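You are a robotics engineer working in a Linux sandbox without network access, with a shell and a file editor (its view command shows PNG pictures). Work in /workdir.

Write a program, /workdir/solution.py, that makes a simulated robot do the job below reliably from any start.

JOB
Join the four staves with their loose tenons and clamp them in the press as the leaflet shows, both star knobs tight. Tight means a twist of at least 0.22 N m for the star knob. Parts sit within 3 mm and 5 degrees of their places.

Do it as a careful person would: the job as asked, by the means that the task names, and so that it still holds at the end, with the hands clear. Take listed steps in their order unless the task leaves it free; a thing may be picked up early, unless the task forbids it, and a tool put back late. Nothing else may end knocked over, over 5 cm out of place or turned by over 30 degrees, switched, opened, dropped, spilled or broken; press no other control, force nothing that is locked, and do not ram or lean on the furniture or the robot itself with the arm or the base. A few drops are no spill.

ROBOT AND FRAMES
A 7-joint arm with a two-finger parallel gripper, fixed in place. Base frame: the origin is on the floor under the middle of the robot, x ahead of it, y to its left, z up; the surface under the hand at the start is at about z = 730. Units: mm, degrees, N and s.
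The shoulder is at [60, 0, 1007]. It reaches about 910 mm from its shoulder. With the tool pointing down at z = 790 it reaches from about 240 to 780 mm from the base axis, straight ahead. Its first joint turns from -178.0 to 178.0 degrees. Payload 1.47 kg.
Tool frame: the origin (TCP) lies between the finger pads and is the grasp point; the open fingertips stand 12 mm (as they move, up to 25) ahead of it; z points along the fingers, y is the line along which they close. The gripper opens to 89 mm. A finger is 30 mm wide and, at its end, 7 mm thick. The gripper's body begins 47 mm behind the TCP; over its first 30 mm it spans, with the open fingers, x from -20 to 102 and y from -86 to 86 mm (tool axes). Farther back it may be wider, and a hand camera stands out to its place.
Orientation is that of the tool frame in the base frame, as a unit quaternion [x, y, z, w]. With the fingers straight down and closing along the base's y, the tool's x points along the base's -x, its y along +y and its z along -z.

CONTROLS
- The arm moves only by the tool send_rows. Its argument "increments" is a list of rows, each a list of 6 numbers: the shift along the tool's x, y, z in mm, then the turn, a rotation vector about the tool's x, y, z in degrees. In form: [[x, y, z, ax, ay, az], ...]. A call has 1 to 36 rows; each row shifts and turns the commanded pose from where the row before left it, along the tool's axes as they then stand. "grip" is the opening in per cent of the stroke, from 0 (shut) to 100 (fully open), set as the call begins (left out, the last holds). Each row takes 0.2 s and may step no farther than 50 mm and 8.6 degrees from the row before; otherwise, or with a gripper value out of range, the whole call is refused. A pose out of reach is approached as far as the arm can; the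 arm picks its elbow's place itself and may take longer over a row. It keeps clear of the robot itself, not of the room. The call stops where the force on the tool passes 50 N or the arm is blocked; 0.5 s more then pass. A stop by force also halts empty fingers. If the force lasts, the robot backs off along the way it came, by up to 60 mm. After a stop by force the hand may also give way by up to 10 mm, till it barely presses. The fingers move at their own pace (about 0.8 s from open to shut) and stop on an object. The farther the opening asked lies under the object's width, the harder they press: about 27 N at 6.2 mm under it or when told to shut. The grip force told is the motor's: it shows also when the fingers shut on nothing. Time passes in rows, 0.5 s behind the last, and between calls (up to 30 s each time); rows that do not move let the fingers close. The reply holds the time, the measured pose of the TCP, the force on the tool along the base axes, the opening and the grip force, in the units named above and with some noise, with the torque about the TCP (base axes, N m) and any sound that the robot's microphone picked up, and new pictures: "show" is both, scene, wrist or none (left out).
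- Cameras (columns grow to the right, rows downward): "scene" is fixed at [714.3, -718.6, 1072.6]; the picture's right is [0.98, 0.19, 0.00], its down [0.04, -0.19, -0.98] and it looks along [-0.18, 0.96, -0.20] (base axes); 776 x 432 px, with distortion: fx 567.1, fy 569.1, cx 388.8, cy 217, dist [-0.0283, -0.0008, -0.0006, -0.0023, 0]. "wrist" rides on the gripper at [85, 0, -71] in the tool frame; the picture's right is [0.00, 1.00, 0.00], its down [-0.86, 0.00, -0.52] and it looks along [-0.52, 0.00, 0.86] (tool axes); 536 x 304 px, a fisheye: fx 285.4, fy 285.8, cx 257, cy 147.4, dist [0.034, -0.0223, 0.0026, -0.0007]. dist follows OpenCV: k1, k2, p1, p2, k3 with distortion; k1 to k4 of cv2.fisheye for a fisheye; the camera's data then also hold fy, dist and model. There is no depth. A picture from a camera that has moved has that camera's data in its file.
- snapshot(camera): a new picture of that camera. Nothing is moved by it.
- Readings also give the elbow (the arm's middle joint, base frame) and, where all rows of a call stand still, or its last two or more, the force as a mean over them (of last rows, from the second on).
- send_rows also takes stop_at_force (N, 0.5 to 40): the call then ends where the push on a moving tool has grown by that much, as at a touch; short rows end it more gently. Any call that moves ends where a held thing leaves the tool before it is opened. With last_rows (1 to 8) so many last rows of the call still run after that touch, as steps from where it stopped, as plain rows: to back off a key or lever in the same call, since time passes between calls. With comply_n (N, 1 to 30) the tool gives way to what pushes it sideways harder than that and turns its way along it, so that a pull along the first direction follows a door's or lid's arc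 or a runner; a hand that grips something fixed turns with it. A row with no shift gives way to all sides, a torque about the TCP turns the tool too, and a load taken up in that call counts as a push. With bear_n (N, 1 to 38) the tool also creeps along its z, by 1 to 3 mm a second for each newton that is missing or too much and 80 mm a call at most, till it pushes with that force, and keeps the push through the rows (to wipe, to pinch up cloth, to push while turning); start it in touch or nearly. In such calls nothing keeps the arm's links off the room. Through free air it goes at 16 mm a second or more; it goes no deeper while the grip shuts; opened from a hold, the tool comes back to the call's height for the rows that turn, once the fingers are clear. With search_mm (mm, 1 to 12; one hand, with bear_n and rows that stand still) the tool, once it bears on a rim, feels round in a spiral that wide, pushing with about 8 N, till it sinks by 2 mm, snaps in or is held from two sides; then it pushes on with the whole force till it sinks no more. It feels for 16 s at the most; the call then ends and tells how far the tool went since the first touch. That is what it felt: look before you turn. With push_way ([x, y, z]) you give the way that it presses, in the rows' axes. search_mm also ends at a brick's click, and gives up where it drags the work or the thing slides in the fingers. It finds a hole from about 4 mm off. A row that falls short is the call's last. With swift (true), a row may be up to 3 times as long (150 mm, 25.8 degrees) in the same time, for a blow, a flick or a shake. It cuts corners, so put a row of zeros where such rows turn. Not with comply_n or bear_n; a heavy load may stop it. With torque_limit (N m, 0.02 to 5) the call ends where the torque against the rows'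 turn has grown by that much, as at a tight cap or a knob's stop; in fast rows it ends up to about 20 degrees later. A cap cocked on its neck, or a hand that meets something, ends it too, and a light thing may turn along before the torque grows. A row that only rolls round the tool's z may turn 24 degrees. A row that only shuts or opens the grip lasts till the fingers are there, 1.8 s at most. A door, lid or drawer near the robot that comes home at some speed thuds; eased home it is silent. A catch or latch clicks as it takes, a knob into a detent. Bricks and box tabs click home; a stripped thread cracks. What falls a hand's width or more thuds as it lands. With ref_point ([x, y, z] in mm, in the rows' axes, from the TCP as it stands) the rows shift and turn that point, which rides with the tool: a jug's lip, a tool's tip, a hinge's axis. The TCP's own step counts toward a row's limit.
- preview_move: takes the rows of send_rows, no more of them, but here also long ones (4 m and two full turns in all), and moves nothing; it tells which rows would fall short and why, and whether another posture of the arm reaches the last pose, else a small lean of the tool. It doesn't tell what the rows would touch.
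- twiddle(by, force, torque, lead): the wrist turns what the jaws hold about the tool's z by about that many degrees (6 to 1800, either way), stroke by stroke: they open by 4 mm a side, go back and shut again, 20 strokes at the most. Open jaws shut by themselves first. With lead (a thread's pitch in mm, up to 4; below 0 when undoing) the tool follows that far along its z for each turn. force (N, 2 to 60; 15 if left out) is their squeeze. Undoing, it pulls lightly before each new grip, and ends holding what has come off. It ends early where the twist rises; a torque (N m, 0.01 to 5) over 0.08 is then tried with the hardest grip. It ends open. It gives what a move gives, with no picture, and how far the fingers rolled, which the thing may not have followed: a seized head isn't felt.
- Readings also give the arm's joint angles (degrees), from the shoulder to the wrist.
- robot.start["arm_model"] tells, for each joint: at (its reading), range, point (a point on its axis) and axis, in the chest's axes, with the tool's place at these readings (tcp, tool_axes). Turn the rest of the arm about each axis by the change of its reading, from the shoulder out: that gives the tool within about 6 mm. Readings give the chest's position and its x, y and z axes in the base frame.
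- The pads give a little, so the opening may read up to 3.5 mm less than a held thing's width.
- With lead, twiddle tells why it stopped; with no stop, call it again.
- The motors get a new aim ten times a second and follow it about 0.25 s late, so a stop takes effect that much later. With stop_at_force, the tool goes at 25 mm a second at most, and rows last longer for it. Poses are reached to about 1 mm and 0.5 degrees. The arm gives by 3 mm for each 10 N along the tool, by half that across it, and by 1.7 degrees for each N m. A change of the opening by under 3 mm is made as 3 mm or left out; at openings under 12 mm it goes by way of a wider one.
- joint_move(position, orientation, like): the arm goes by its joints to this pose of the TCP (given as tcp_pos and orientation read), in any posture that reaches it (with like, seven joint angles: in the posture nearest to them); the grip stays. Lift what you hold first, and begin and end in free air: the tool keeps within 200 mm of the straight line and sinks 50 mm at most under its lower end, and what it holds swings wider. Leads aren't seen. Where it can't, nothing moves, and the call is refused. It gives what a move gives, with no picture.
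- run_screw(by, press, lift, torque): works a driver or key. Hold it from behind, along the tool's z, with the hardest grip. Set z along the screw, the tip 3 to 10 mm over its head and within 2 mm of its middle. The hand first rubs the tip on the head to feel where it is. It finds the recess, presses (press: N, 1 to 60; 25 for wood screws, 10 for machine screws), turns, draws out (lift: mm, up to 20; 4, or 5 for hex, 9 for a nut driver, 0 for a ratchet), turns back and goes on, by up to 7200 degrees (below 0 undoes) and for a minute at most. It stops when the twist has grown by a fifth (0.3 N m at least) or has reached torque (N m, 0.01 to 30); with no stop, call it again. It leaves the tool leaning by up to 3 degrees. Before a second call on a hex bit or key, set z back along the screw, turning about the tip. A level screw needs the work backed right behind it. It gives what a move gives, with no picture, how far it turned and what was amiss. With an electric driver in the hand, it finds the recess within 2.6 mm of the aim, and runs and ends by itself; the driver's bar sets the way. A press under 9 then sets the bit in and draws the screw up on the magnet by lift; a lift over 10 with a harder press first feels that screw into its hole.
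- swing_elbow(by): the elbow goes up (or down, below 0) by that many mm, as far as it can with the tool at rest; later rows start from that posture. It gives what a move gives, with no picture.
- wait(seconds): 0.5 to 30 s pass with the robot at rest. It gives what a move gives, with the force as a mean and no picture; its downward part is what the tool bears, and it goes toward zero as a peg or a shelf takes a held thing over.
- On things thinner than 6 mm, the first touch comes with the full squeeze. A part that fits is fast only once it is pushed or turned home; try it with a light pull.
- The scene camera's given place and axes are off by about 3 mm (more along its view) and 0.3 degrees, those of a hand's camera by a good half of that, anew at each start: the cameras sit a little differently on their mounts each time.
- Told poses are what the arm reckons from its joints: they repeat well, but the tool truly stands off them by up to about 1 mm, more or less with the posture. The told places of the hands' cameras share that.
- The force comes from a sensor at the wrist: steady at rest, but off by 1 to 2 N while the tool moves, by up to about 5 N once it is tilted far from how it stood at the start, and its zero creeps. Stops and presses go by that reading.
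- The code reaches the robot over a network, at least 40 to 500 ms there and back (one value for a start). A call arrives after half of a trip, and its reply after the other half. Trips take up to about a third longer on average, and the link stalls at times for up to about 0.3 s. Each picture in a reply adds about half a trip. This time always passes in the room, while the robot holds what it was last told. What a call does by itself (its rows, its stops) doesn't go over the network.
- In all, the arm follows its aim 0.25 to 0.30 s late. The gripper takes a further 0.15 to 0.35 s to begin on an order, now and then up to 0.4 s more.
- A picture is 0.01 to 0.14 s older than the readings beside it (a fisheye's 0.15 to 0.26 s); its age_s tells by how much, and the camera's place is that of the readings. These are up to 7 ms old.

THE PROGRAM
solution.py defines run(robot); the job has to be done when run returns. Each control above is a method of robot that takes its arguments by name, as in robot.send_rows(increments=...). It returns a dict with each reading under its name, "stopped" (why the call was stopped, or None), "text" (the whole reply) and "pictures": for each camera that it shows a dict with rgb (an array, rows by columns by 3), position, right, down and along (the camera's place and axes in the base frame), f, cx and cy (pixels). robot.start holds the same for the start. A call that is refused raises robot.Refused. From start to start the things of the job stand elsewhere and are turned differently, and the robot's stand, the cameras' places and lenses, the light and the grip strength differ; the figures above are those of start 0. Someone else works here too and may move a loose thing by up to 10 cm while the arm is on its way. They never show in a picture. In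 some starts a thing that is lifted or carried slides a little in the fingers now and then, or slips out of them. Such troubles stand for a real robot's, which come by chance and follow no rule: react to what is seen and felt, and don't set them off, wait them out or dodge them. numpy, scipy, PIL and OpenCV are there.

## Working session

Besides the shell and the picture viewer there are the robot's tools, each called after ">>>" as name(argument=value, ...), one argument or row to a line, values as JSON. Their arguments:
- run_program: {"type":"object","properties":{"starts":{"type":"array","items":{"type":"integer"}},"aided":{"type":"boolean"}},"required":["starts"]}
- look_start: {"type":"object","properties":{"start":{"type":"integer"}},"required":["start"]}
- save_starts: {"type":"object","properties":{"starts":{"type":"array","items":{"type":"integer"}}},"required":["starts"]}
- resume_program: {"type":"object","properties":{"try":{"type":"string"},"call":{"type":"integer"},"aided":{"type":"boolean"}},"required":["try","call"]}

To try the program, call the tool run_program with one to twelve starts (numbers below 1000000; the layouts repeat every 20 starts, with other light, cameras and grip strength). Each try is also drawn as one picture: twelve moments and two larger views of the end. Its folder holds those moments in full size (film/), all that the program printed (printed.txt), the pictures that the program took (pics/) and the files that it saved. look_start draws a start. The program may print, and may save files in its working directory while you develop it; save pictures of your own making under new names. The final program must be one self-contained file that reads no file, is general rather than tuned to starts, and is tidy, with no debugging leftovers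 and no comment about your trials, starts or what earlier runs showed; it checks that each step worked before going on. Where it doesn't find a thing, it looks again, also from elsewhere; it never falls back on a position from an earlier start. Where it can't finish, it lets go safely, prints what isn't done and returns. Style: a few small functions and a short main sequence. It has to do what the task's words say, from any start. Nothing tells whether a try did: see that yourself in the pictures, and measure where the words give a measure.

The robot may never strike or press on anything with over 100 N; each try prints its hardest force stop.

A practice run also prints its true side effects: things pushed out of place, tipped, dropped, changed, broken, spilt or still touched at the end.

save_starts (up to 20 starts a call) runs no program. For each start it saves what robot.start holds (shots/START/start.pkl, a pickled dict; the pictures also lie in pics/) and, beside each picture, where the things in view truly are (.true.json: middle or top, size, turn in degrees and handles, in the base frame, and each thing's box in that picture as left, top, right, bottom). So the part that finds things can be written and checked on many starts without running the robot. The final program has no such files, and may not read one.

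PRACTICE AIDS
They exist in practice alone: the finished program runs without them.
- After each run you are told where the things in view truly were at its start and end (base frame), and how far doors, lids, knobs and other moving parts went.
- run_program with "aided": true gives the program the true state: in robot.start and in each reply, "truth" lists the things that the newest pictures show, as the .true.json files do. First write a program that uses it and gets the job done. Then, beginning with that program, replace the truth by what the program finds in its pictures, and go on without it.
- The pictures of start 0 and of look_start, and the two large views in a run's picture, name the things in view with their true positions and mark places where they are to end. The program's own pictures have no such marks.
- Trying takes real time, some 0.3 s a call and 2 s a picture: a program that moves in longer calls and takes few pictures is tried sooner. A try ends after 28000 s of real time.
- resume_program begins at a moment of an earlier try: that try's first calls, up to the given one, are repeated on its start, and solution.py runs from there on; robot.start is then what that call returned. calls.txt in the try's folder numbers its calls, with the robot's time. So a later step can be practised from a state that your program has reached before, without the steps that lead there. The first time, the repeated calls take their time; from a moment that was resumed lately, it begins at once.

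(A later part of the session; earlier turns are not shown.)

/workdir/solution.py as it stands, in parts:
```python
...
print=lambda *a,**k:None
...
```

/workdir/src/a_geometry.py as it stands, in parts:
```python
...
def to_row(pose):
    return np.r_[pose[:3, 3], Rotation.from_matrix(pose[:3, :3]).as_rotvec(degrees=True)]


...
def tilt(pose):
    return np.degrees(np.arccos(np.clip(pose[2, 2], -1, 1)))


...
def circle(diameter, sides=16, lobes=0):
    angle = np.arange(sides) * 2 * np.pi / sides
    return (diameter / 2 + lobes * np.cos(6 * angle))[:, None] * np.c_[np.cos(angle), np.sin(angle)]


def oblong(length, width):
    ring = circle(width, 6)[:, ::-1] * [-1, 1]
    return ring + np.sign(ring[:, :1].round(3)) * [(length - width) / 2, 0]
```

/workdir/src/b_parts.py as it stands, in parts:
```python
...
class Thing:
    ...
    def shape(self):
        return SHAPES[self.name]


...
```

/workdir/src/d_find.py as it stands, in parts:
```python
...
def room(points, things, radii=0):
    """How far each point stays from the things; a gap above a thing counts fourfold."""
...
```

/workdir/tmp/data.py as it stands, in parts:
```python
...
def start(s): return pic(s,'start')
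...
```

```bash
cd /workdir; ls; ls src tmp
```

```text
pics
runs
shots
solution.py
src
start0
tmp
src:
a_geometry.py
b_parts.py
c_vision.py
d_find.py

tmp:
a.png
b.png
base.py
cam.py
data.py
lib.py
m0.png
m1.png
m2.png
m3.png
mm.py
mont.py
mos.py
t1.py
t2.py
t3.py
t4.py
t5.py
t6.py
t7.py
```

```bash
cd /workdir; cat src/a_geometry.py src/b_parts.py
```

```text
"""Stack four staves with loose tenons in the panel press; clamp them with bar, spacers and knobs.

Poses are 4x4 matrices in the base frame (mm, degrees). A thing's own frame lies in the middle
of its top face, with x along its length and z up.
"""
from dataclasses import dataclass
from itertools import product
from typing import NamedTuple

import cv2
import numpy as np
from numpy.linalg import inv, norm
from scipy.spatial.transform import Rotation


class Trouble(Exception):
    """A step did not work out."""


def expect(condition, complaint):
    if not condition:
        raise Trouble(complaint)


# ---------------------------------------------------------------- geometry

def rigid(rotation, position):
    pose = np.eye(4)
    pose[:3, :3], pose[:3, 3] = rotation, position
    return pose


def frame(x=0, y=0, z=0, yaw=0, pitch=0, roll=0):
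    return rigid(Rotation.from_euler("ZYX", [yaw, pitch, roll], degrees=True).as_matrix(), [x, y, z])


def from_row(row):
    """The pose for a shift and a rotation vector."""
    return rigid(cv2.Rodrigues(np.radians(row[3:]))[0], row[:3])


def to_row(pose):
    return np.r_[pose[:3, 3], Rotation.from_matrix(pose[:3, :3]).as_rotvec(degrees=True)]


def apply(pose, points):
    return points @ pose[:3, :3].T + pose[:3, 3]


def raised(pose, height):
    return frame(z=height) @ pose


def apart(pose, other):
    return norm((pose - other)[:3, 3])


def unit(vectors):
    return vectors / (norm(vectors, axis=-1, keepdims=True) + 1e-9)


def heading(vector):
    return np.degrees(np.arctan2(vector[1], vector[0]))


def tilt(pose):
    return np.degrees(np.arccos(np.clip(pose[2, 2], -1, 1)))


def lattice(*spans, spacing=9):
    """Points that fill a box, given its span along each axis."""
    return np.array(list(product(*(np.linspace(a, b, 2 + int(abs(b - a) / spacing)) for a, b in spans))))


def rectangle(length, width):
    return np.array([[1, -1], [1, 1], [-1, 1], [-1, -1]]) * [length / 2, width / 2]


def circle(diameter, sides=16, lobes=0):
    angle = np.arange(sides) * 2 * np.pi / sides
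    return (diameter / 2 + lobes * np.cos(6 * angle))[:, None] * np.c_[np.cos(angle), np.sin(angle)]


def oblong(length, width):
    ring = circle(width, 6)[:, ::-1] * [-1, 1]
    return ring + np.sign(ring[:, :1].round(3)) * [(length - width) / 2, 0]


# ---------------------------------------------------------------- the parts and the job

def prism_edges(outline, wall):
    """Samples on the edges of an upright prism: point, tangent and the normals of both faces."""
    up, samples = np.array([0, 0, 1.0]), []
    corners = np.c_[outline, np.zeros(len(outline))]
    for before, corner, after in zip(np.roll(corners, 1, 0), corners, np.roll(corners, -1, 0)):
        along, count = unit(after - corner), max(1, int(norm(after - corner) ** 0.6))
        side, last_side = np.cross(along, up), np.cross(unit(corner - before), up)
        tops = corner + np.outer((np.arange(count) + 0.8) / (count + 0.6), after - corner)
        samples += [[top, along, up, side if wall else up] for top in tops]
        if wall:
            samples += [[top - wall * up, along, -up, side] for top in tops]
            samples += [[corner - share * wall * up, up, last_side, side] for share in (0.25, 0.5, 0.75)]
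    return samples


class Shape:
    """A prism with holes in its top face.

    colour: log brightness, log red/green and log green/blue, all against those of the mat.
    wall: how much of the height shows as a side wall. bite: how far the fingers reach down it.
    extras: further solid boxes, as (middle, size).
    """

    def __init__(self, outline, height, colour, holes=(), wall=None, bite=0, extras=()):
        self.outline, self.height, self.colour = outline, height, np.float32(colour)
        self.wall, self.bite = wall or height, bite
        self.length, self.width = np.ptp(outline, axis=0)
        self.round = self.length < 1.2 * self.width
        self.edges = np.array(prism_edges(outline, self.wall) + [s for hole in holes for s in prism_edges(hole, 0)])
        self.boxes = [((0, 0, -height / 2), (self.length, self.width, height)), *extras]

    def points(self):
        return lattice((-self.length / 2, self.length / 2), (-self.width / 2, self.width / 2), (-self.height, 0))


def pair(outline, x):
    return [outline + [x, 0], outline - [x, 0]]


def stave(height, mortise, colour):
    holes = pair(oblong(20.6, 6.6), mortise) if mortise else ()
    return Shape(rectangle(228, 18), height, colour, holes, bite=22)


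ROD_X, ROD_HEIGHT = 138, 185
RODS_AND_FEET = [((x, 0, ROD_HEIGHT / 2), (8, 8, ROD_HEIGHT)) for x in (-ROD_X, ROD_X)] + [((0, 0, -36), (280, 150, 12))]
PAPER = (0.7, 0.41, 0.09)
SHAPES = {
    "mat": Shape(rectangle(860, 330), 10, (0, 0, 0), extras=[((0, 0, -60), (3000, 3000, 100))]),
    "leaflet": Shape(rectangle(420, 297), 100, PAPER, wall=0.5, extras=[((0, 0, 0), (420, 297, 8))]),
    "press": Shape(rectangle(320, 80), 42, (0.63, 0.56, 0.30), [rectangle(228.8, 18.8)], 30, extras=RODS_AND_FEET),
    "block": Shape(rectangle(150, 90), 17, (0.53, 0.51, 0.20)),
    "walnut": stave(42, 70, (-0.24, 0.65, 0.22)),
    "maple": stave(34, 45, (0.87, 0.43, 0.17)),
    "cherry": stave(36, 80, (0.06, 0.92, 0.40)),
    "beech": stave(38, 0, (0.58, 0.60, 0.37)),
    "bar": Shape(rectangle(320, 32), 22, (0.35, 0.61, 0.45), pair(circle(10.6, 8), ROD_X), bite=17),
    "tenon": Shape(oblong(20, 6), 30, (0.34, 0.60, 0.31), wall=16, bite=12.5),
    "spacer": Shape(circle(24), 10, (0.74, 0.40, 0.07), [circle(9.4, 8)], bite=7.5),
    "knob": Shape(circle(37, 36, lobes=2.4), 23, (-0.58, 0.37, 0.02), [circle(9.4, 8)], wall=13, bite=15),
}
SOCKETS = [frame(x, y, 18) for x in (-50, 0, 50) for y in (-24, 24)]


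@dataclass(eq=False)
class Thing:
    name: str
    pose: np.ndarray
    base: "Thing" = None
    fitted: bool = False

    @property
    def shape(self):
        return SHAPES[self.name]


class Step(NamedTuple):
    """A part's top ends at (x, 0, z) of the thing it goes on; it engages `lead` mm above that."""
    part: str
    on: str
    x: float
    z: float
    lead: float


JOB = [
    Step("walnut", "press", 0, 30, 12),
    *(Step("tenon", "walnut", x, 15, 15) for x in (-70, 70)),
    Step("maple", "walnut", 0, 34, 15),
    *(Step("tenon", "maple", x, 15, 15) for x in (-45, 45)),
    Step("cherry", "maple", 0, 36, 15),
    *(Step("tenon", "cherry", x, 15, 15) for x in (-80, 80)),
    Step("beech", "cherry", 0, 38, 15),
    Step("bar", "press", 0, 160, 47),
    *(Step("spacer", "press", x, 170, 25) for x in (-ROD_X, ROD_X)),
    *(Step("knob", "press", x, 201, 7) for x in (-ROD_X, ROD_X)),
]
```

```bash
cd /workdir; cat src/c_vision.py src/d_find.py
```

```text
# ---------------------------------------------------------------- fitting shapes to pictures

class View:
    """A wrist picture in colours relative to the mat's, with what the hand hides blanked out."""

    def __init__(self, picture, hidden, mount):
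        self.lens = picture
        axes = np.transpose([picture[key] for key in ("right", "down", "along")])
        self.camera = rigid(axes, picture["position"]) @ mount
        self.image = cv2.GaussianBlur(picture["rgb"].astype(np.float32), (0, 0), 0.6) + 10
        teal = self.image[..., 1:].min(2) > 1.35 * self.image[..., 0]
        self.shows_mat = teal.mean() > 0.02
        self.image /= np.median(self.image[teal], 0) if self.shows_mat else np.float32([66, 99, 105])
        for points in hidden:
            hull = cv2.convexHull(np.int32(self.pixels(apply(inv(self.camera), points)).round()))
            cv2.fillConvexPoly(self.image, hull, (np.nan,) * 3)

    def pixels(self, points):
        """Fisheye projection of points given in the camera's frame."""
        angle = np.arctan2(norm(points[..., :2], axis=-1), points[..., 2])
        radius = angle * np.polyval([*self.lens["dist"][3::-1], 1], angle ** 2)
        scale, centre = [self.lens["f"], self.lens["fy"]], [self.lens["cx"], self.lens["cy"]]
        return np.float32(unit(points[..., :2]) * radius[..., None] * scale + centre)

    def sample(self, points):
        return cv2.remap(self.image, self.pixels(points), None, cv2.INTER_LINEAR, borderValue=(np.nan,) * 3)


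def strongest_steps(colours, places, reach):
    """For rows of colours sampled at half-pixel places: where each row's edge is, and how clear (0 to 1)."""
    slope = norm(colours[:, 2:] - colours[:, :-2], axis=2)
    before, here, after, places = slope[:, :-2], slope[:, 1:-1], slope[:, 2:], places[2:-2]
    contrast = np.where((here >= before) & (here >= after), here / colours[:, 2:-2].mean(2), 0)
    best = np.arange(len(here)), (contrast / (contrast + 0.15) * np.exp(-0.7 * (places / reach) ** 2)).argmax(1)
    fraction = np.clip((after - before)[best] / ((2 * here - before - after)[best] + 1e-6), -1, 1)
    return places[best[1]] + fraction / 4, contrast[best] ** 2 / (contrast[best] ** 2 + 0.1 ** 2)


def edge_offsets(view, shape, pose, reach):
    """Search across the visible edges of a thing, whose pose is given in the camera's frame.

    Returns for each sample the offset of the edge in pixels, its clarity, and how that offset
    answers to a small move of the thing (6 values) and of the camera (6 more).
    """
    points, tangents, *faces = shape.edges.transpose(1, 0, 2)
    rays = points - inv(pose)[:3, 3]
    facing = sum((rays * face).sum(1) < 0 for face in faces)
    shown = (facing == 1) | (facing == 2) & (tangents[:, 2] == 0)
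    points, across = points[shown], unit(np.cross(rays, tangents))[shown]
    pixel = norm(rays[shown], axis=1, keepdims=True) / view.lens["f"]
    places = np.arange(-reach - 1, reach + 1.1, 0.5)
    colours = view.sample(apply(pose, points[:, None] + (across * pixel)[:, None] * places[:, None]))
    seen = np.isfinite(colours).all((1, 2))
    turned = across @ pose[:3, :3].T
    answer = np.c_[across, np.radians(np.cross(points, across)),
                   -turned, -np.radians(np.cross(apply(pose, points), turned))] / pixel
    return *strongest_steps(colours[seen], places, reach), answer[seen]


def fit(views, shape, guess, spread, reaches=(6, 4, 3, 2, 2)):
    """Pull a shape's edges onto those in the views.

    spread: how far the guess (6 values) and the camera's mount (6 more, if given) may be off.
    Returns the share of the edges that were met, the pose, and the mount's correction.
    """
    free, change, prior = len(spread), np.zeros(12), np.diag(1 / np.square(spread))
    for reach in reaches:
        pose, mount = guess @ from_row(change[:6]), from_row(change[6:])
        found = [edge_offsets(view, shape, inv(view.camera @ mount) @ pose, reach) for view in views]
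        offset, clarity, answer = (np.concatenate(column) for column in zip(*found))
        answer, step = answer[:, :free], np.zeros(free)
        for width in reach * np.array([1, 0.5, 0.25, 0.2]):
            weighted = answer.T * clarity / (1 + ((offset - answer @ step) / width) ** 2) ** 2
            step = np.linalg.solve(weighted @ answer + prior, weighted @ offset - prior @ change[:free])
        change[:free] += step
    met = clarity * np.exp(-(offset - answer @ step) ** 2)
    sideways = unit(answer[:, :3])[:, :2] ** 2
    share = np.sqrt(np.prod(met @ sideways / (sideways.sum(0) + 1)))
    return share, guess @ from_row(change[:6]), from_row(change[6:])


# ---------------------------------------------------------------- finding things

TABLE_HEIGHT = 730
COLOUR_AXES = np.float32([[1 / 3, 1 / 3, 1 / 3], [1, -1, 0], [0, 1, -1]])


def best_of(scored):
    return max(scored, key=lambda entry: entry[0])[1]


def room(points, things, radii=0):
    """How far each point stays from the things; a gap above a thing counts fourfold."""
    gaps = np.full(len(points), 1e3)
    for thing in things:
        local = apply(inv(thing.pose), points)
        for middle, size in thing.shape.boxes:
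            x, y, z = (np.abs(local - middle) - np.divide(size, 2)).T - radii
            gaps = np.minimum(gaps, np.maximum(np.maximum(x, y), 4 * z))
    return gaps


def colour_map(views, colour, plane, span, cell):
    """A grid over a rectangle of a plane, and how well the views agree that it has this colour (0 to 1)."""
    points = apply(plane, np.dstack(np.meshgrid(*(np.arange(-side / 2, side / 2, cell) for side in span), [0])))
    total, weights = np.log(0.1) * 0.02, 0.02
    for view in views:
        seen = np.float32(apply(inv(view.camera), points))
        off = (np.log(view.sample(seen)) @ COLOUR_AXES.T - colour) / np.float32([0.25, 0.06, 0.06])
        likeness = np.log(0.1 + np.exp(-0.5 * (off ** 2).sum(2)))
        weight = np.isfinite(likeness) * (400 / norm(seen, axis=2)) ** 4
        total, weights = total + np.nan_to_num(likeness) * weight, weights + weight
    return points, np.float32(np.exp(total / weights) - 0.1)


def stand_out(picture, outline):
    """How far a face of this outline (in cells) would stand out from its surroundings, at each cell."""
    half = int(np.abs(outline).max()) + 7
    face = np.zeros((2 * half + 1,) * 2, np.float32)
    cv2.fillPoly(face, [np.int32(16 * (outline + half))], 1, shift=4)
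    rim = cv2.dilate(face, np.ones((9, 9))) - cv2.dilate(face, np.ones((3, 3)))
    inside, around = (cv2.filter2D(picture, -1, k / k.sum(), borderType=cv2.BORDER_CONSTANT) for k in (face, rim))
    return inside * (1 - around) ** 2


def spots(views, shape, plane, span, allowed=lambda points: True, cell=3):
    """The likeliest places of a shape's top face in a rectangle of a plane, as (score, pose)."""
    points, picture = colour_map(views, shape.colour, plane, span, cell)
    yaws = [0] if shape.round else np.arange(0, 180, 3)
    scores = np.array([stand_out(picture, shape.outline @ frame(yaw=-yaw)[:2, :2] / cell) for yaw in yaws])
    best = (scores.max(0).ravel() * allowed(points.reshape(-1, 3))).reshape(picture.shape)
    enough = max(0.06, 0.5 * best.max())
    for _ in range(5):
        score, (column, row) = cv2.minMaxLoc(best)[1::2]
        if score > enough:
            yield score, rigid(plane[:3, :3], points[row, column]) @ frame(yaw=yaws[scores[:, row, column].argmax()])
        cv2.circle(best, (column, row), int(max(shape.length / 3, 30) / cell), 0, -1)


def guesses(shape, spot, mat):
    """The ways in which a thing may rest at a spot: on the mat, on the table, or across the mat's edge."""
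    foot = raised(spot, mat.pose[2, 3] - spot[2, 3])
    if shape.round:
        phases = (0, 20, 40) if shape is SHAPES["knob"] else (0,)
        level = [frame(z=z + shape.height, yaw=phase) for z in (0, -10) for phase in phases]
        leans = [(45, 0), (45, 30)] if shape is SHAPES["knob"] else [(40, 0), (90, 0)]
        leaning = [frame(z=3, yaw=yaw, pitch=lean) @ frame(z=shape.height / 2, yaw=phase)
                   for yaw in range(0, 360, 30) for lean, phase in leans]
    else:
        level = [frame(x, y, z + shape.height) for x, y, z in product((-8, 0, 8), (-5, 0, 5), (0, -10))]
        leaning = [frame(z=shape.height - 3, pitch=lean) for lean in (-4, 4) if shape.bite]
    return [foot @ pose for pose in level + leaning]


def refit(views, shape, guess):
    """(share of edges met, pose) of a thing near a guess; a level thing stays level."""
    lean = 6 if tilt(guess) > 2 else 0.001
    return fit(views, shape, guess, [4, 4, 2 if lean > 1 else 0.5, lean if shape.round else 0.001, lean, 8])[:2]


def nearest(views, pose, count=3):
    return sorted(views, key=lambda view: apart(view.camera, pose))[:count]


def find(views, name, others, around=None):
    """The pose of a thing that is none of the others, anywhere by the mat or around a pose; else None."""
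    shape, mat = SHAPES[name], others[0]
    plane, span = mat.pose @ frame(0, 90, shape.height - 4), (1200, 660)
    if around is not None:
        plane, span = frame(*around[:2, 3], plane[2, 3]), (shape.length + 260,) * 2

    def allowed(points):
        free = [room(points + [0, 0, rise], others[1:]) > 6 for rise in (2 - shape.height, 10, 90)]
        return np.all(free, axis=0) & (apply(inv(mat.pose), points)[:, 1] > -200)

    found = []
    for score, spot in spots(views, shape, plane, span, allowed):
        fits = [refit(nearest(views, spot), shape, guess) for guess in guesses(shape, spot, mat)]
        found += [(met * score ** 0.3 * (0.93 if tilt(pose) > 2 else 1), pose) for met, pose in fits if met > 0.33]
    return best_of(found) if found else None


def find_mat(views):
    """The mat, with its y pointing away from the robot."""
    shape, fits = SHAPES["mat"], []
    for _, spot in spots(views, shape, frame(300, 0, TABLE_HEIGHT + shape.height), (1600, 2000), cell=10):
        spot = spot @ frame(yaw=180 * (spot[:2, 1] @ spot[:2, 3] < 0))
        fits += [fit(views, shape, spot @ frame(x, y, yaw=yaw), [15, 15, 0.3, 0.001, 0.001, 3], (12, 8, 5, 3, 2))
                 for x, y, yaw in product((-12, 0, 12), (-8, 8), (-1.5, 1.5))]
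    expect(fits, "the mat is not in sight")
    return Thing("mat", best_of(fits))


def find_leaflet(views, mat):
    """The leaflet that leans behind the mat, found by where its paper begins: a list of one thing, or none."""
    shape = SHAPES["leaflet"]
    points, paper = colour_map(views, shape.colour, mat.pose @ frame(0, 240, -8), (1400, 240), 3)
    strip = cv2.blur(paper, (int(shape.length / 3), 6), borderType=cv2.BORDER_CONSTANT)
    score, (column, row) = cv2.minMaxLoc(strip[6:] - 2 * strip[:-6])[1::2]
    foot = rigid(mat.pose[:3, :3], points[row + 3, column])
    fits = [fit(views, shape, foot @ frame(x, roll=63) @ frame(y=shape.width / 2), [20, 3, 5, 0.3, 0.1, 1], (10, 7, 5, 3, 2))
            for x in range(-30, 31, 15)]
    return [Thing("leaflet", best_of(fits))] if score > 0.08 else []
```

```bash
cd /workdir; cat tmp/base.py tmp/lib.py tmp/data.py tmp/t6.py
```

```text
import numpy as np, cv2, pickle, json, time
from scipy.spatial.transform import Rotation as Rot
def Rdown(yaw):
    "tool down; camera looks toward the base direction yaw (deg)"
    return Rot.from_euler('z',yaw,degrees=True).as_matrix()@np.diag([-1.,1,-1])
def rot(ax,d): return Rot.from_euler(ax,d,degrees=True).as_matrix()
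class Arm:
    def __init__(s,robot):
        s.r=robot; s.take(robot.start); s.sync()
    def sync(s): s.cp=s.p.copy(); s.cR=s.R.copy()
    def take(s,o):
        s.o=o; s.p=np.array(o['tcp_pos'],float); s.R=Rot.from_quat(o['orientation']).as_matrix(); return o
    def rows(s,p,R,step=40,ang=8):
        rv=Rot.from_matrix(s.cR.T@R).as_rotvec(degrees=True); d=np.array(p,float)-s.cp
        n=max(1,int(np.ceil(max(np.linalg.norm(d)/step,np.linalg.norm(rv)/ang))))
        out=[];Q=s.cR.copy();dR=Rot.from_rotvec(rv/n,degrees=True).as_matrix()
        for i in range(n):
            out.append([*(Q.T@d/n),*(rv/n)]);Q=Q@dR
        return [[float(x) for x in r] for r in out]
    def rep(s,tag,p=None,R=None):
        e='' if p is None else f"err {np.round(s.p-p,1)} {np.round(Rot.from_matrix(s.R@R.T).as_rotvec(degrees=True),2)}"
        print(tag,s.o['tcp_pos'],e,'F',s.o['ft_force'],'M',s.o['moment'],'op',s.o['opening'],s.o['finger_force'],'t',s.o['time'],s.o['stopped'] or '')
    def go(s,p,R=None,step=40,still=0,tag='go',**k):
        R=s.cR if R is None else R; p=np.array(p,float)
        rows=s.rows(p,R,step)+[[0.]*6]*still
        s.cp=p;s.cR=R
        while rows:
            s.take(s.r.send_rows(increments=rows[:36],**k)); rows=rows[36:]
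            if s.o['stopped']: s.sync();break
        s.rep(tag,p,R)
        return s.o
    def fine(s,p,R,n=2,**k):
        p=np.array(p,float); s.go(p,R,still=1,**k)
        for i in range(n):
            s.go(s.cp+p-s.p,R@s.R.T@s.cR,still=1,tag=' fine'); s.rep('   res',p,R)
    def grip(s,mm,n=5):
        s.take(s.r.send_rows(increments=[[0.]*6]*n,grip=min(100,mm/.89))); s.rep('grip')
    def snap(s,name,cam='wrist'):
        o=s.r.snapshot(camera=cam); pic=dict(o['pictures'][cam]); pic['tcp']=s.p;pic['R']=s.R;pic['truth']=o.get('truth');pic['opening']=s.o['opening'];pic['J']=s.o['joint angles']
        pickle.dump(pic,open(f'{name}.pkl','wb')); return o
    def jm(s,p,R,j7):
        az=np.degrees(np.arctan2(p[1],p[0]-60))
        s.take(s.r.joint_move(position=[float(x) for x in p],orientation=Rot.from_matrix(R).as_quat().tolist(),like=[az,0,0,105,0,75,j7])); s.cp=np.array(p,float); s.cR=R; s.rep('jm',np.array(p),R); print(s.o['joint angles'])
    def look(s,target,dist,yaw,name,tilt=0):
        R=Rdown(yaw)@rot('y',tilt); al=R@np.array([-.4,0,.916])
        s.go(np.array(target)-al*dist-R@np.array([85,0,-71]),R,still=2); print(s.o['joint angles']); s.snap(name)
    def to(s,p,R=None,**k):
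        R=s.cR if R is None else R; p=np.array(p,float)
        for i in range(3):
            s.go(p,R,still=1,**k)
            if np.linalg.norm(s.p-p)<1.2 or s.o['stopped']: break
            s.cp=s.p.copy()
    def raw(s,tag,**k):
        s.take(s.r.send_rows(**k)); s.sync(); s.rep(tag); print('   |',[l for l in s.o['text'].split('\n') if l.split(':')[0] not in ('time','tcp_pos','orientation','ft_force','moment','opening','finger_force','joint angles','elbow','chest position','chest axes',"joints allow a turn about the tool's z of")])
    def tr(s,name):
        o=s.snap(name)
        return o['truth']
def show(T,*names):
    for t in T:
        if any(n in t['name'] for n in names): print('   T',t['name'],t['centre'],t['yaw'],t['tilt'],t['foot_top_z'])
Z=[[0.]*6]
def near(T,name,p):
    c=[t for t in T if name in t['name']]
    if c: show([min(c,key=lambda t:np.linalg.norm(np.array(t['centre'])-p))],name)
def turn(a,y0,y1,p):
    a.go(p,Rdown((y0+y1)/2),step=50); a.to(p,Rdown(y1))
def tenon(a,tx,ty,yaw0,my,top,off,tag):
    yaw=-90 if my<-110 else -270
    a.to([tx,ty,1020],Rdown(yaw0),grip=22,step=50); a.to([tx,ty,800],step=50); a.to([tx,ty,786]); a.grip(0,1)
    a.go([tx,ty,810],step=10); a.go([tx,ty,1020],step=50)
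    p=np.array([505+off[0],my+off[1],1020])
    if yaw!=yaw0: turn(a,yaw0,yaw,p)
    else: a.to(p,step=50)
    p[2]=top+45; a.to(p,step=50); near(a.tr(tag+'a'),'tenon',p)
    a.raw('down',increments=[[0,0,2,0,0,0]]*13,stop_at_force=5)
    a.raw('bear',increments=Z*8,bear_n=15)
    if a.p[2]>top+29: a.raw('search',increments=Z*3,bear_n=15,search_mm=3)
    ok=a.p[2]<top+29
    if not ok: a.snap(tag+'f'); raise SystemError('no')
    a.grip(20,1); a.to([505,my,top+60]); near(a.tr(tag+'b'),'tenon',np.array([505,my,top]))
    a.go([505,my,1020],step=50); return yaw
def stave(a,x,y,yaw,h,top,tag,name):
    a.go([x,y,1030],step=50); a.to([x,y,1030],Rdown(yaw),grip=40,step=50); a.to([x,y,740+h+40],step=50); a.to([x,y,740+h+5]); a.grip(0,1)
    a.go([x,y,1040],step=50); a.to([505,-110,1040],Rdown(-90),step=50); a.to([505,-110,top+h+5+20],step=50); show(a.tr(tag+'a'),name)
    a.raw('down',increments=[[0,0,2,0,0,0]]*13,stop_at_force=6)
    a.raw('bear',increments=Z*8,bear_n=25)
    if a.p[2]>top+h+7: a.raw('search',increments=Z*3,bear_n=25,search_mm=3)
    if a.p[2]>top+h+7: show(a.tr(tag+'f'),name); raise SystemError('no')
    a.grip(30,1); a.to([505,-110,top+h+50],Rdown(-90)); show(a.tr(tag+'b'),name,'press'); a.go([505,-110,1030],step=50)
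class Chain:
    def __init__(s,start):
        m=start['arm_model']; c=np.array(start['chest position'])
        s.at=np.array(m['at']); s.point=np.array(m['point'])+c; s.axis=np.array(m['axis']); s.tcp=np.array(m['tcp'])+c; s.R=np.array(m['tool_axes']).T; s.range=np.array(m['range'])
    def fk(s,q):
        R=np.eye(3);t=np.zeros(3);P=[];A=[]
        for T,p,a in zip(Rot.from_rotvec(s.axis*(q-s.at)[:,None],degrees=True).as_matrix(),s.point,s.axis):
            P.append(R@p+t);A.append(R@a); t=t+R@(p-T@p); R=R@T
        return R@s.tcp+t,R@s.R,np.array(P),np.array(A)
    def ik(s,p,R):
        az=np.degrees(np.arctan2(p[1],p[0]-60)); look=np.degrees(np.arctan2(-R[1,0],-R[0,0]))
        q=np.array([az,10,0,100,0,60,(az-look)%360-180]); free=[0,1,3,4,5,6]
        for i in range(40):
            t,Q,P,A=s.fk(q); e=np.r_[p-t,200*Rot.from_matrix(R@Q.T).as_rotvec()]
            if np.linalg.norm(e)<.05: return q
            J=np.c_[np.cross(A,t-P),200*A][free].T
            d=np.degrees(np.linalg.solve(J.T@J+25*np.eye(6),J.T@e)); q[free]+=d*min(1,15/np.abs(d).max())
def jm(s,p,R,j7=None):
    if not hasattr(s,'ch'): s.ch=Chain(s.r.start)
    p=np.array(p,float); q=s.ch.ik(p,R)
    s.take(s.r.joint_move(position=p.tolist(),orientation=Rot.from_matrix(R).as_quat().tolist(),like=q.tolist())); s.cp=p; s.cR=R; s.rep('jm',p,R); print('   J',s.o['joint angles'],np.round(q,1))
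Arm.jm=jm
def seat(a,zexp,tag):
    a.raw('down',increments=[[0,0,4,0,0,0]]*int((a.p[2]-zexp+8)/4),stop_at_force=8)
    if a.p[2]>zexp+3: a.raw('search',increments=Z*3,bear_n=12,search_mm=3)
    if a.p[2]>zexp+3: a.snap(tag+'f'); raise SystemError('no')
def tenon(a,tx,ty,my,top,off,tag):
    yaw=-90 if my<-110 else -270
    a.jm([tx-25,ty+20,1020],Rdown(90)); a.to([tx,ty,800],step=50,grip=22); a.to([tx,ty,786]); a.grip(0,1)
    a.go([tx,ty,850],step=50); a.go([tx-25,ty+20,1020],step=50)
    p=np.array([505+off[0],my+off[1],1030]); a.jm(p,Rdown(yaw))
    p[2]=top+45; a.to(p,step=50); seat(a,top+26,tag)
    a.grip(20,1); a.go([505,my,1030],step=50); near(a.tr(tag+'b'),'tenon',np.array([505,my,top]))
def stave(a,x,y,yaw,h,top,tag,name,off=(0,0),dz=20):
    a.jm([x,y,1040],Rdown(yaw)); a.to([x,y,740+h+40],step=50,grip=55 if h==22 else 40); a.to([x,y,740+h+5]); a.grip(0,1); a.snap(tag+'0')
    a.go([x,y,1040],step=50); a.jm([505,-110,1040],Rdown(-90)); a.to([505+off[0],-110+off[1],top+h+5+dz],step=50); show(a.tr(tag+'a'),name)
    seat(a,top+h+5,tag)
    a.grip(50,1); a.go([505,-110,1030],Rdown(-90),step=50); show(a.tr(tag+'b'),name,'press')
def extra(a):
    print('   |',[l for l in a.o['text'].split('\n') if l.split(':')[0] not in ('time','tcp_pos','orientation','ft_force','moment','opening','finger_force','joint angles','elbow','chest position','chest axes')])
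def ring(a,hover,x,y,z,yaw,op,ry,zr,tag):
    a.jm(hover,Rdown(yaw)); a.to([x,y,z+30],step=50,grip=op); a.snap(tag+'0'); a.to([x,y,z]); a.grip(0,1); a.go([x,y,z+50]); a.snap(tag+'1'); a.go(hover,step=50)
    a.jm([505,ry,1040],Rdown(-90 if ry<-110 else 90)); a.to([505,ry,zr]); show(a.tr(tag+'2'),'spacer','knob')
import sys,glob; sys.path.insert(0,'/workdir/tmp')
from data import *
exec(''.join(open(f).read() for f in sorted(glob.glob('/workdir/src/[a-d]_*.py'))))
np.set_printoptions(precision=2,suppress=True,linewidth=200)
NAME={'walnut stave':'walnut','maple stave':'maple','cherry stave':'cherry','beech stave':'beech','clamp bar':'bar','nylon spacer':'spacer','star knob':'knob','panel press':'press','tenon block':'block','loose tenon':'tenon','striped board parts board':'mat','striped board leaflet':'leaflet'}
def tpose(t):
    z=782 if t['name']=='panel press' else t['foot_top_z'][1]
    if t['tilt']>10: z=t['centre'][2]
    return frame(*t['centre'][:2],z,t['yaw'])
def toolof(c): return rigid(c['R'],c['tcp'])
def fingers(c):
    w=c['opening']/2; g=np.array(list(product(np.linspace(-17,17,3),(-1,22),np.linspace(-45,15+max(0,(89-2*w)/4),5))))
    return [apply(toolof(c),(g+[0,w,0])*[1,s,1]) for s in(1,-1)]
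def V(c): return View(c,fingers(c),np.eye(4))
def draw(c,items,mount=np.eye(4),k=3,crop=None):
    v=View(c,[],np.eye(4)); im=cv2.resize(c['rgb'],None,fx=k,fy=k,interpolation=cv2.INTER_CUBIC); im=(255*(im/255)**.7).astype(np.uint8)
    for shape,pose in items:
        M=inv(v.camera@mount)@pose; P,T,A,B=shape.edges.transpose(1,0,2); r=P-inv(M)[:3,3]; seen=np.minimum((r*A).sum(1),(r*B).sum(1))<0
        q=(v.pixels(apply(M,P[seen]))+.5)*k-.5
        for x,y in q: cv2.circle(im,(int(x*16),int(y*16)),16,(255,0,0),-1,cv2.LINE_AA,4)
    if crop:
        x,y=q.mean(0).astype(int); im=cv2.getRectSubPix(im,(crop,crop),(float(x),float(y)))
    return im
def save(ims,n=3,f='a'):
    ims=list(ims)
    while len(ims)%n: ims.append(ims[0]*0)
    cv2.imwrite(f'/workdir/tmp/{f}.png',np.vstack([np.hstack(ims[i:i+n]) for i in range(0,len(ims),n)])[:,:,::-1])
_M={}
def mountof(s):
    if s not in _M:
        P0=tpose([t for t in truth(s) if t['name']=='panel press'][0])
        vs=[V(pic(s,n)) for n in('c00','c01','c02','c10','c11','c12')] if s in NEW else [V(c) for c in views(s)]
        _M[s]=fit(vs,SHAPES['press'],P0,[5,5,2,.01,.01,2,2,2,2,.2,.2,.2] if s in NEW else [.7,.7,.5,.01,.01,.1,2,2,2,.2,.2,.2],(8,6,4,3,2,2,2))[2]
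    return _M[s]
def VM(s,c):
    v=V(c); v.camera=v.camera@mountof(s); return v
import pickle,glob,os,numpy as np
def rundir(s): return glob.glob(f'/workdir/runs/01[234]_start{s}')[0]
def pic(s,n): return pickle.load(open(f'{rundir(s)}/{n}.pkl','rb'))
def views(s): return [pic(s,f'v{k}') for k in range(9) if os.path.exists(f'{rundir(s)}/v{k}.pkl')]
def start(s): return pic(s,'start')
def truth(s):
    T=[]
    for v in views(s)+[start(s)]:
        for t in v['truth'] or []:
            if not any(t['name']==u['name'] and np.linalg.norm(np.subtract(t['centre'],u['centre']))<5 for u in T): T.append(t)
    return T
NEW=[123,127,130,133,135,138]; ALL=list(range(100,120))+NEW
from lib import *
import time
from multiprocessing import Pool
def one(s):
    cv2.setNumThreads(1)
    T=truth(s); vs=[V(c) for c in views(s)]; t0=time.time()
    pr=tpose([t for t in T if t['name']=='panel press'][0]); mat0=pr@frame(0,-50,-42)
    mat=find_mat(vs); things=[mat]+find_leaflet(vs,mat)
    line=f'{s} mat {to_row(inv(mat0)@mat.pose)[[0,1,2,5]].round(1)}'
    L=[t for t in T if 'leaf' in t['name']]
    if len(things)>1:
        f=inv(mat0)@things[1].pose@frame(y=-148.5); line+=f' leaf {f[:3,3].round()} {tilt(f):.0f}'
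        if L: line+=str((inv(mat0)@tpose(L[0])@frame(y=-96.5))[:2,3].round())
    for n in('press','block','walnut','maple','cherry','bar','beech','spacer','spacer','knob','knob'):
        p=find(vs,n,things); ts=[t for t in T if NAME.get(t['name'])==n]
        if p is None: line+=f' {n[:3]} NONE'; continue
        things.append(Thing(n,p)); met=refit(nearest(vs,p),SHAPES[n],p)[0]
        c=apply(p,np.array([0,0,-SHAPES[n].height/2])); 
        t=min(ts,key=lambda t:norm(c[:2]-t['centre'][:2]),default=None)
        if t is None: continue
        e=norm(c-(t['centre'] if n!='press' else [*t['centre'][:2],761]))
        line+=f' {n[:3]} {met:.2f}/{e:.0f}'+('!' if e>5 else '')+(f' TILT{tilt(p):.0f}/{t["tilt"]}' if max(tilt(p),t['tilt'])>2 else '')
        if n=='press':
            for v in vs: v.camera=v.camera@mountof(s)
    return line.replace(" 0."," .")+f' {time.time()-t0:.0f}s'
with Pool(2) as P:
    for l in P.imap(one,[int(a) for a in sys.argv[1:]] or ALL): print(l)
```

```bash
cd /workdir; python - <<'E'
import re
p='src/a_geometry.py'; s=open(p).read()
s=s[:s.index('def oblong')]+'''def oblong(length, width):
    end = circle(width, 8)[[6, 7, 0, 1, 2]] + [(length - width) / 2, 0]
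    return np.r_[end, -end]
'''
open(p,'w').write(s)
p='src/d_find.py'; s=open(p).read()
s=s.replace("others[1:]) > 6 for rise","others[1:]) > 0.4 * shape.width for rise")
s=s.replace("""        found += [(met * score ** 0.3 * (0.93 if tilt(pose) > 2 else 1), pose) for met, pose in fits if met > 0.33]
""","""        found += [(met * score ** 0.3 * (0.93 if tilt(pose) > 2 else 1), pose) for met, pose in fits
                  if met > 0.33 and room(pose[None, :3, 3], others[1:]) > 0]
""")
open(p,'w').write(s)
p='tmp/t6.py'; s=open(p).read()
s=s.replace("""        line+=f' {n[:3]} {met:.2f}/{e:.0f}'+('!' if e>5 else '')+(f' TILT{tilt(p):.0f}/{t["tilt"]}' if max(tilt(p),t['tilt'])>2 else '')""",
"""        dup=any(t is u for u in used); used.append(t)
        if e>5 or dup or max(tilt(p),t['tilt'])>2: line+=f' {n[:3]} {met:.2f}/{e:.0f}'+('!' if e>5 else '')+(' DUP' if dup else '')+(f' TILT{tilt(p):.0f}/{t["tilt"]}' if max(tilt(p),t['tilt'])>2 else '')""")
s=s.replace("t0=time.time()\n","t0=time.time(); used=[]\n",1)
s=s.replace("line=f'{s} mat {to_row(inv(mat0)@mat.pose)[[0,1,2,5]].round(1)}'","line=f'{s}'").replace("if len(things)>1:","if len(things)<2: line+=' noleaf'\n    if 0:")
open(p,'w').write(s)
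E
cd tmp; (OMP_NUM_THREADS=1 python t6.py > t6.out 2>&1 &) ; python - <<'E'
import pickle,numpy as np
s=pickle.load(open('/workdir/shots/0/start.pkl','rb'))
print({k:(v if k not in('pictures','text','truth') else '..') for k,v in s.items()})
E
ls /workdir/runs | tail -8; ls /workdir/runs/011*; tail -30 /workdir/runs/011*/printed.txt | cut -c1-260
```

```text
{'stopped': None, 'text': '..', 'time': 0.0, 'tcp_pos': [102.8, 415.2, 1005.6], 'orientation': [0.0, 1.0, 0.0, 0.0], 'ft_force': [0.0, 0.0, 0.0], 'moment': [0.0, 0.0, 0.0], 'opening': 88.8, 'finger_force': 0.1, 'joint angles': [83.5, -11.3, 0.6, 122.6, 0.1, 68.7, -96.0], 'elbow': [59.1, -5.9, 1304.8], 'chest position': [0.1, 0.2, 1007.1], 'chest axes': [[1.0, 0.0, 0.0], [0.0, 1.0, 0.0], [0.0, 0.0, 1.0]], 'pictures': '..', 'arm_model': {'at': [83.48, -11.28, 0.61, 122.61, 0.11, 68.67, -96.01], 'range': [[-175.0, 175.0], [-116.0, 118.0], [-175.0, 175.0], [-3.0, 181.0], [-175.0, 175.0], [-95.0, 178.0], [-175.0, 175.0]], 'point': [[60.0, 0.0, 0.0], [60.0, 0.0, 0.0], [53.5, -57.0, 287.3], [58.8, -5.8, 297.6], [94.7, 339.6, 245.2], [94.7, 339.6, 245.2], [102.7, 415.2, 148.2]], 'axis': [[0.0, 0.0, 1.0], [-0.9935, 0.1136, 0.0], [-0.0222, -0.1944, 0.9807], [-0.9947, 0.1033, -0.0021], [0.0969, 0.9264, -0.3637], [-0.9946, 0.1039, -0.0004], [0.0004, -0.0001, -1.0]], 'slides': [False, False, False, False, False, False, False], 'tcp': [102.7, 415.2, -1.6], 'tool_axes': [[-1.0, -0.0008, -0.0003], [-0.0008, 1.0, -0.0001], [0.0004, -0.0001, -1.0]]}}
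013_start118
013_start119
014_start123
014_start127
014_start130
014_start133
014_start135
014_start138
/workdir/runs/011_start26:
calls.txt
film
film.png
k0.pkl
k1800.pkl
k2.pkl
k3.pkl
k360.pkl
k720.pkl
k9.pkl
pics
printed.txt
solution.py

/workdir/runs/011_start6:
calls.txt
film
film.png
k0.pkl
k2.pkl
k3.pkl
k360.pkl
k9.pkl
pics
printed.txt
solution.pytail: option used in invalid context -- 3
```

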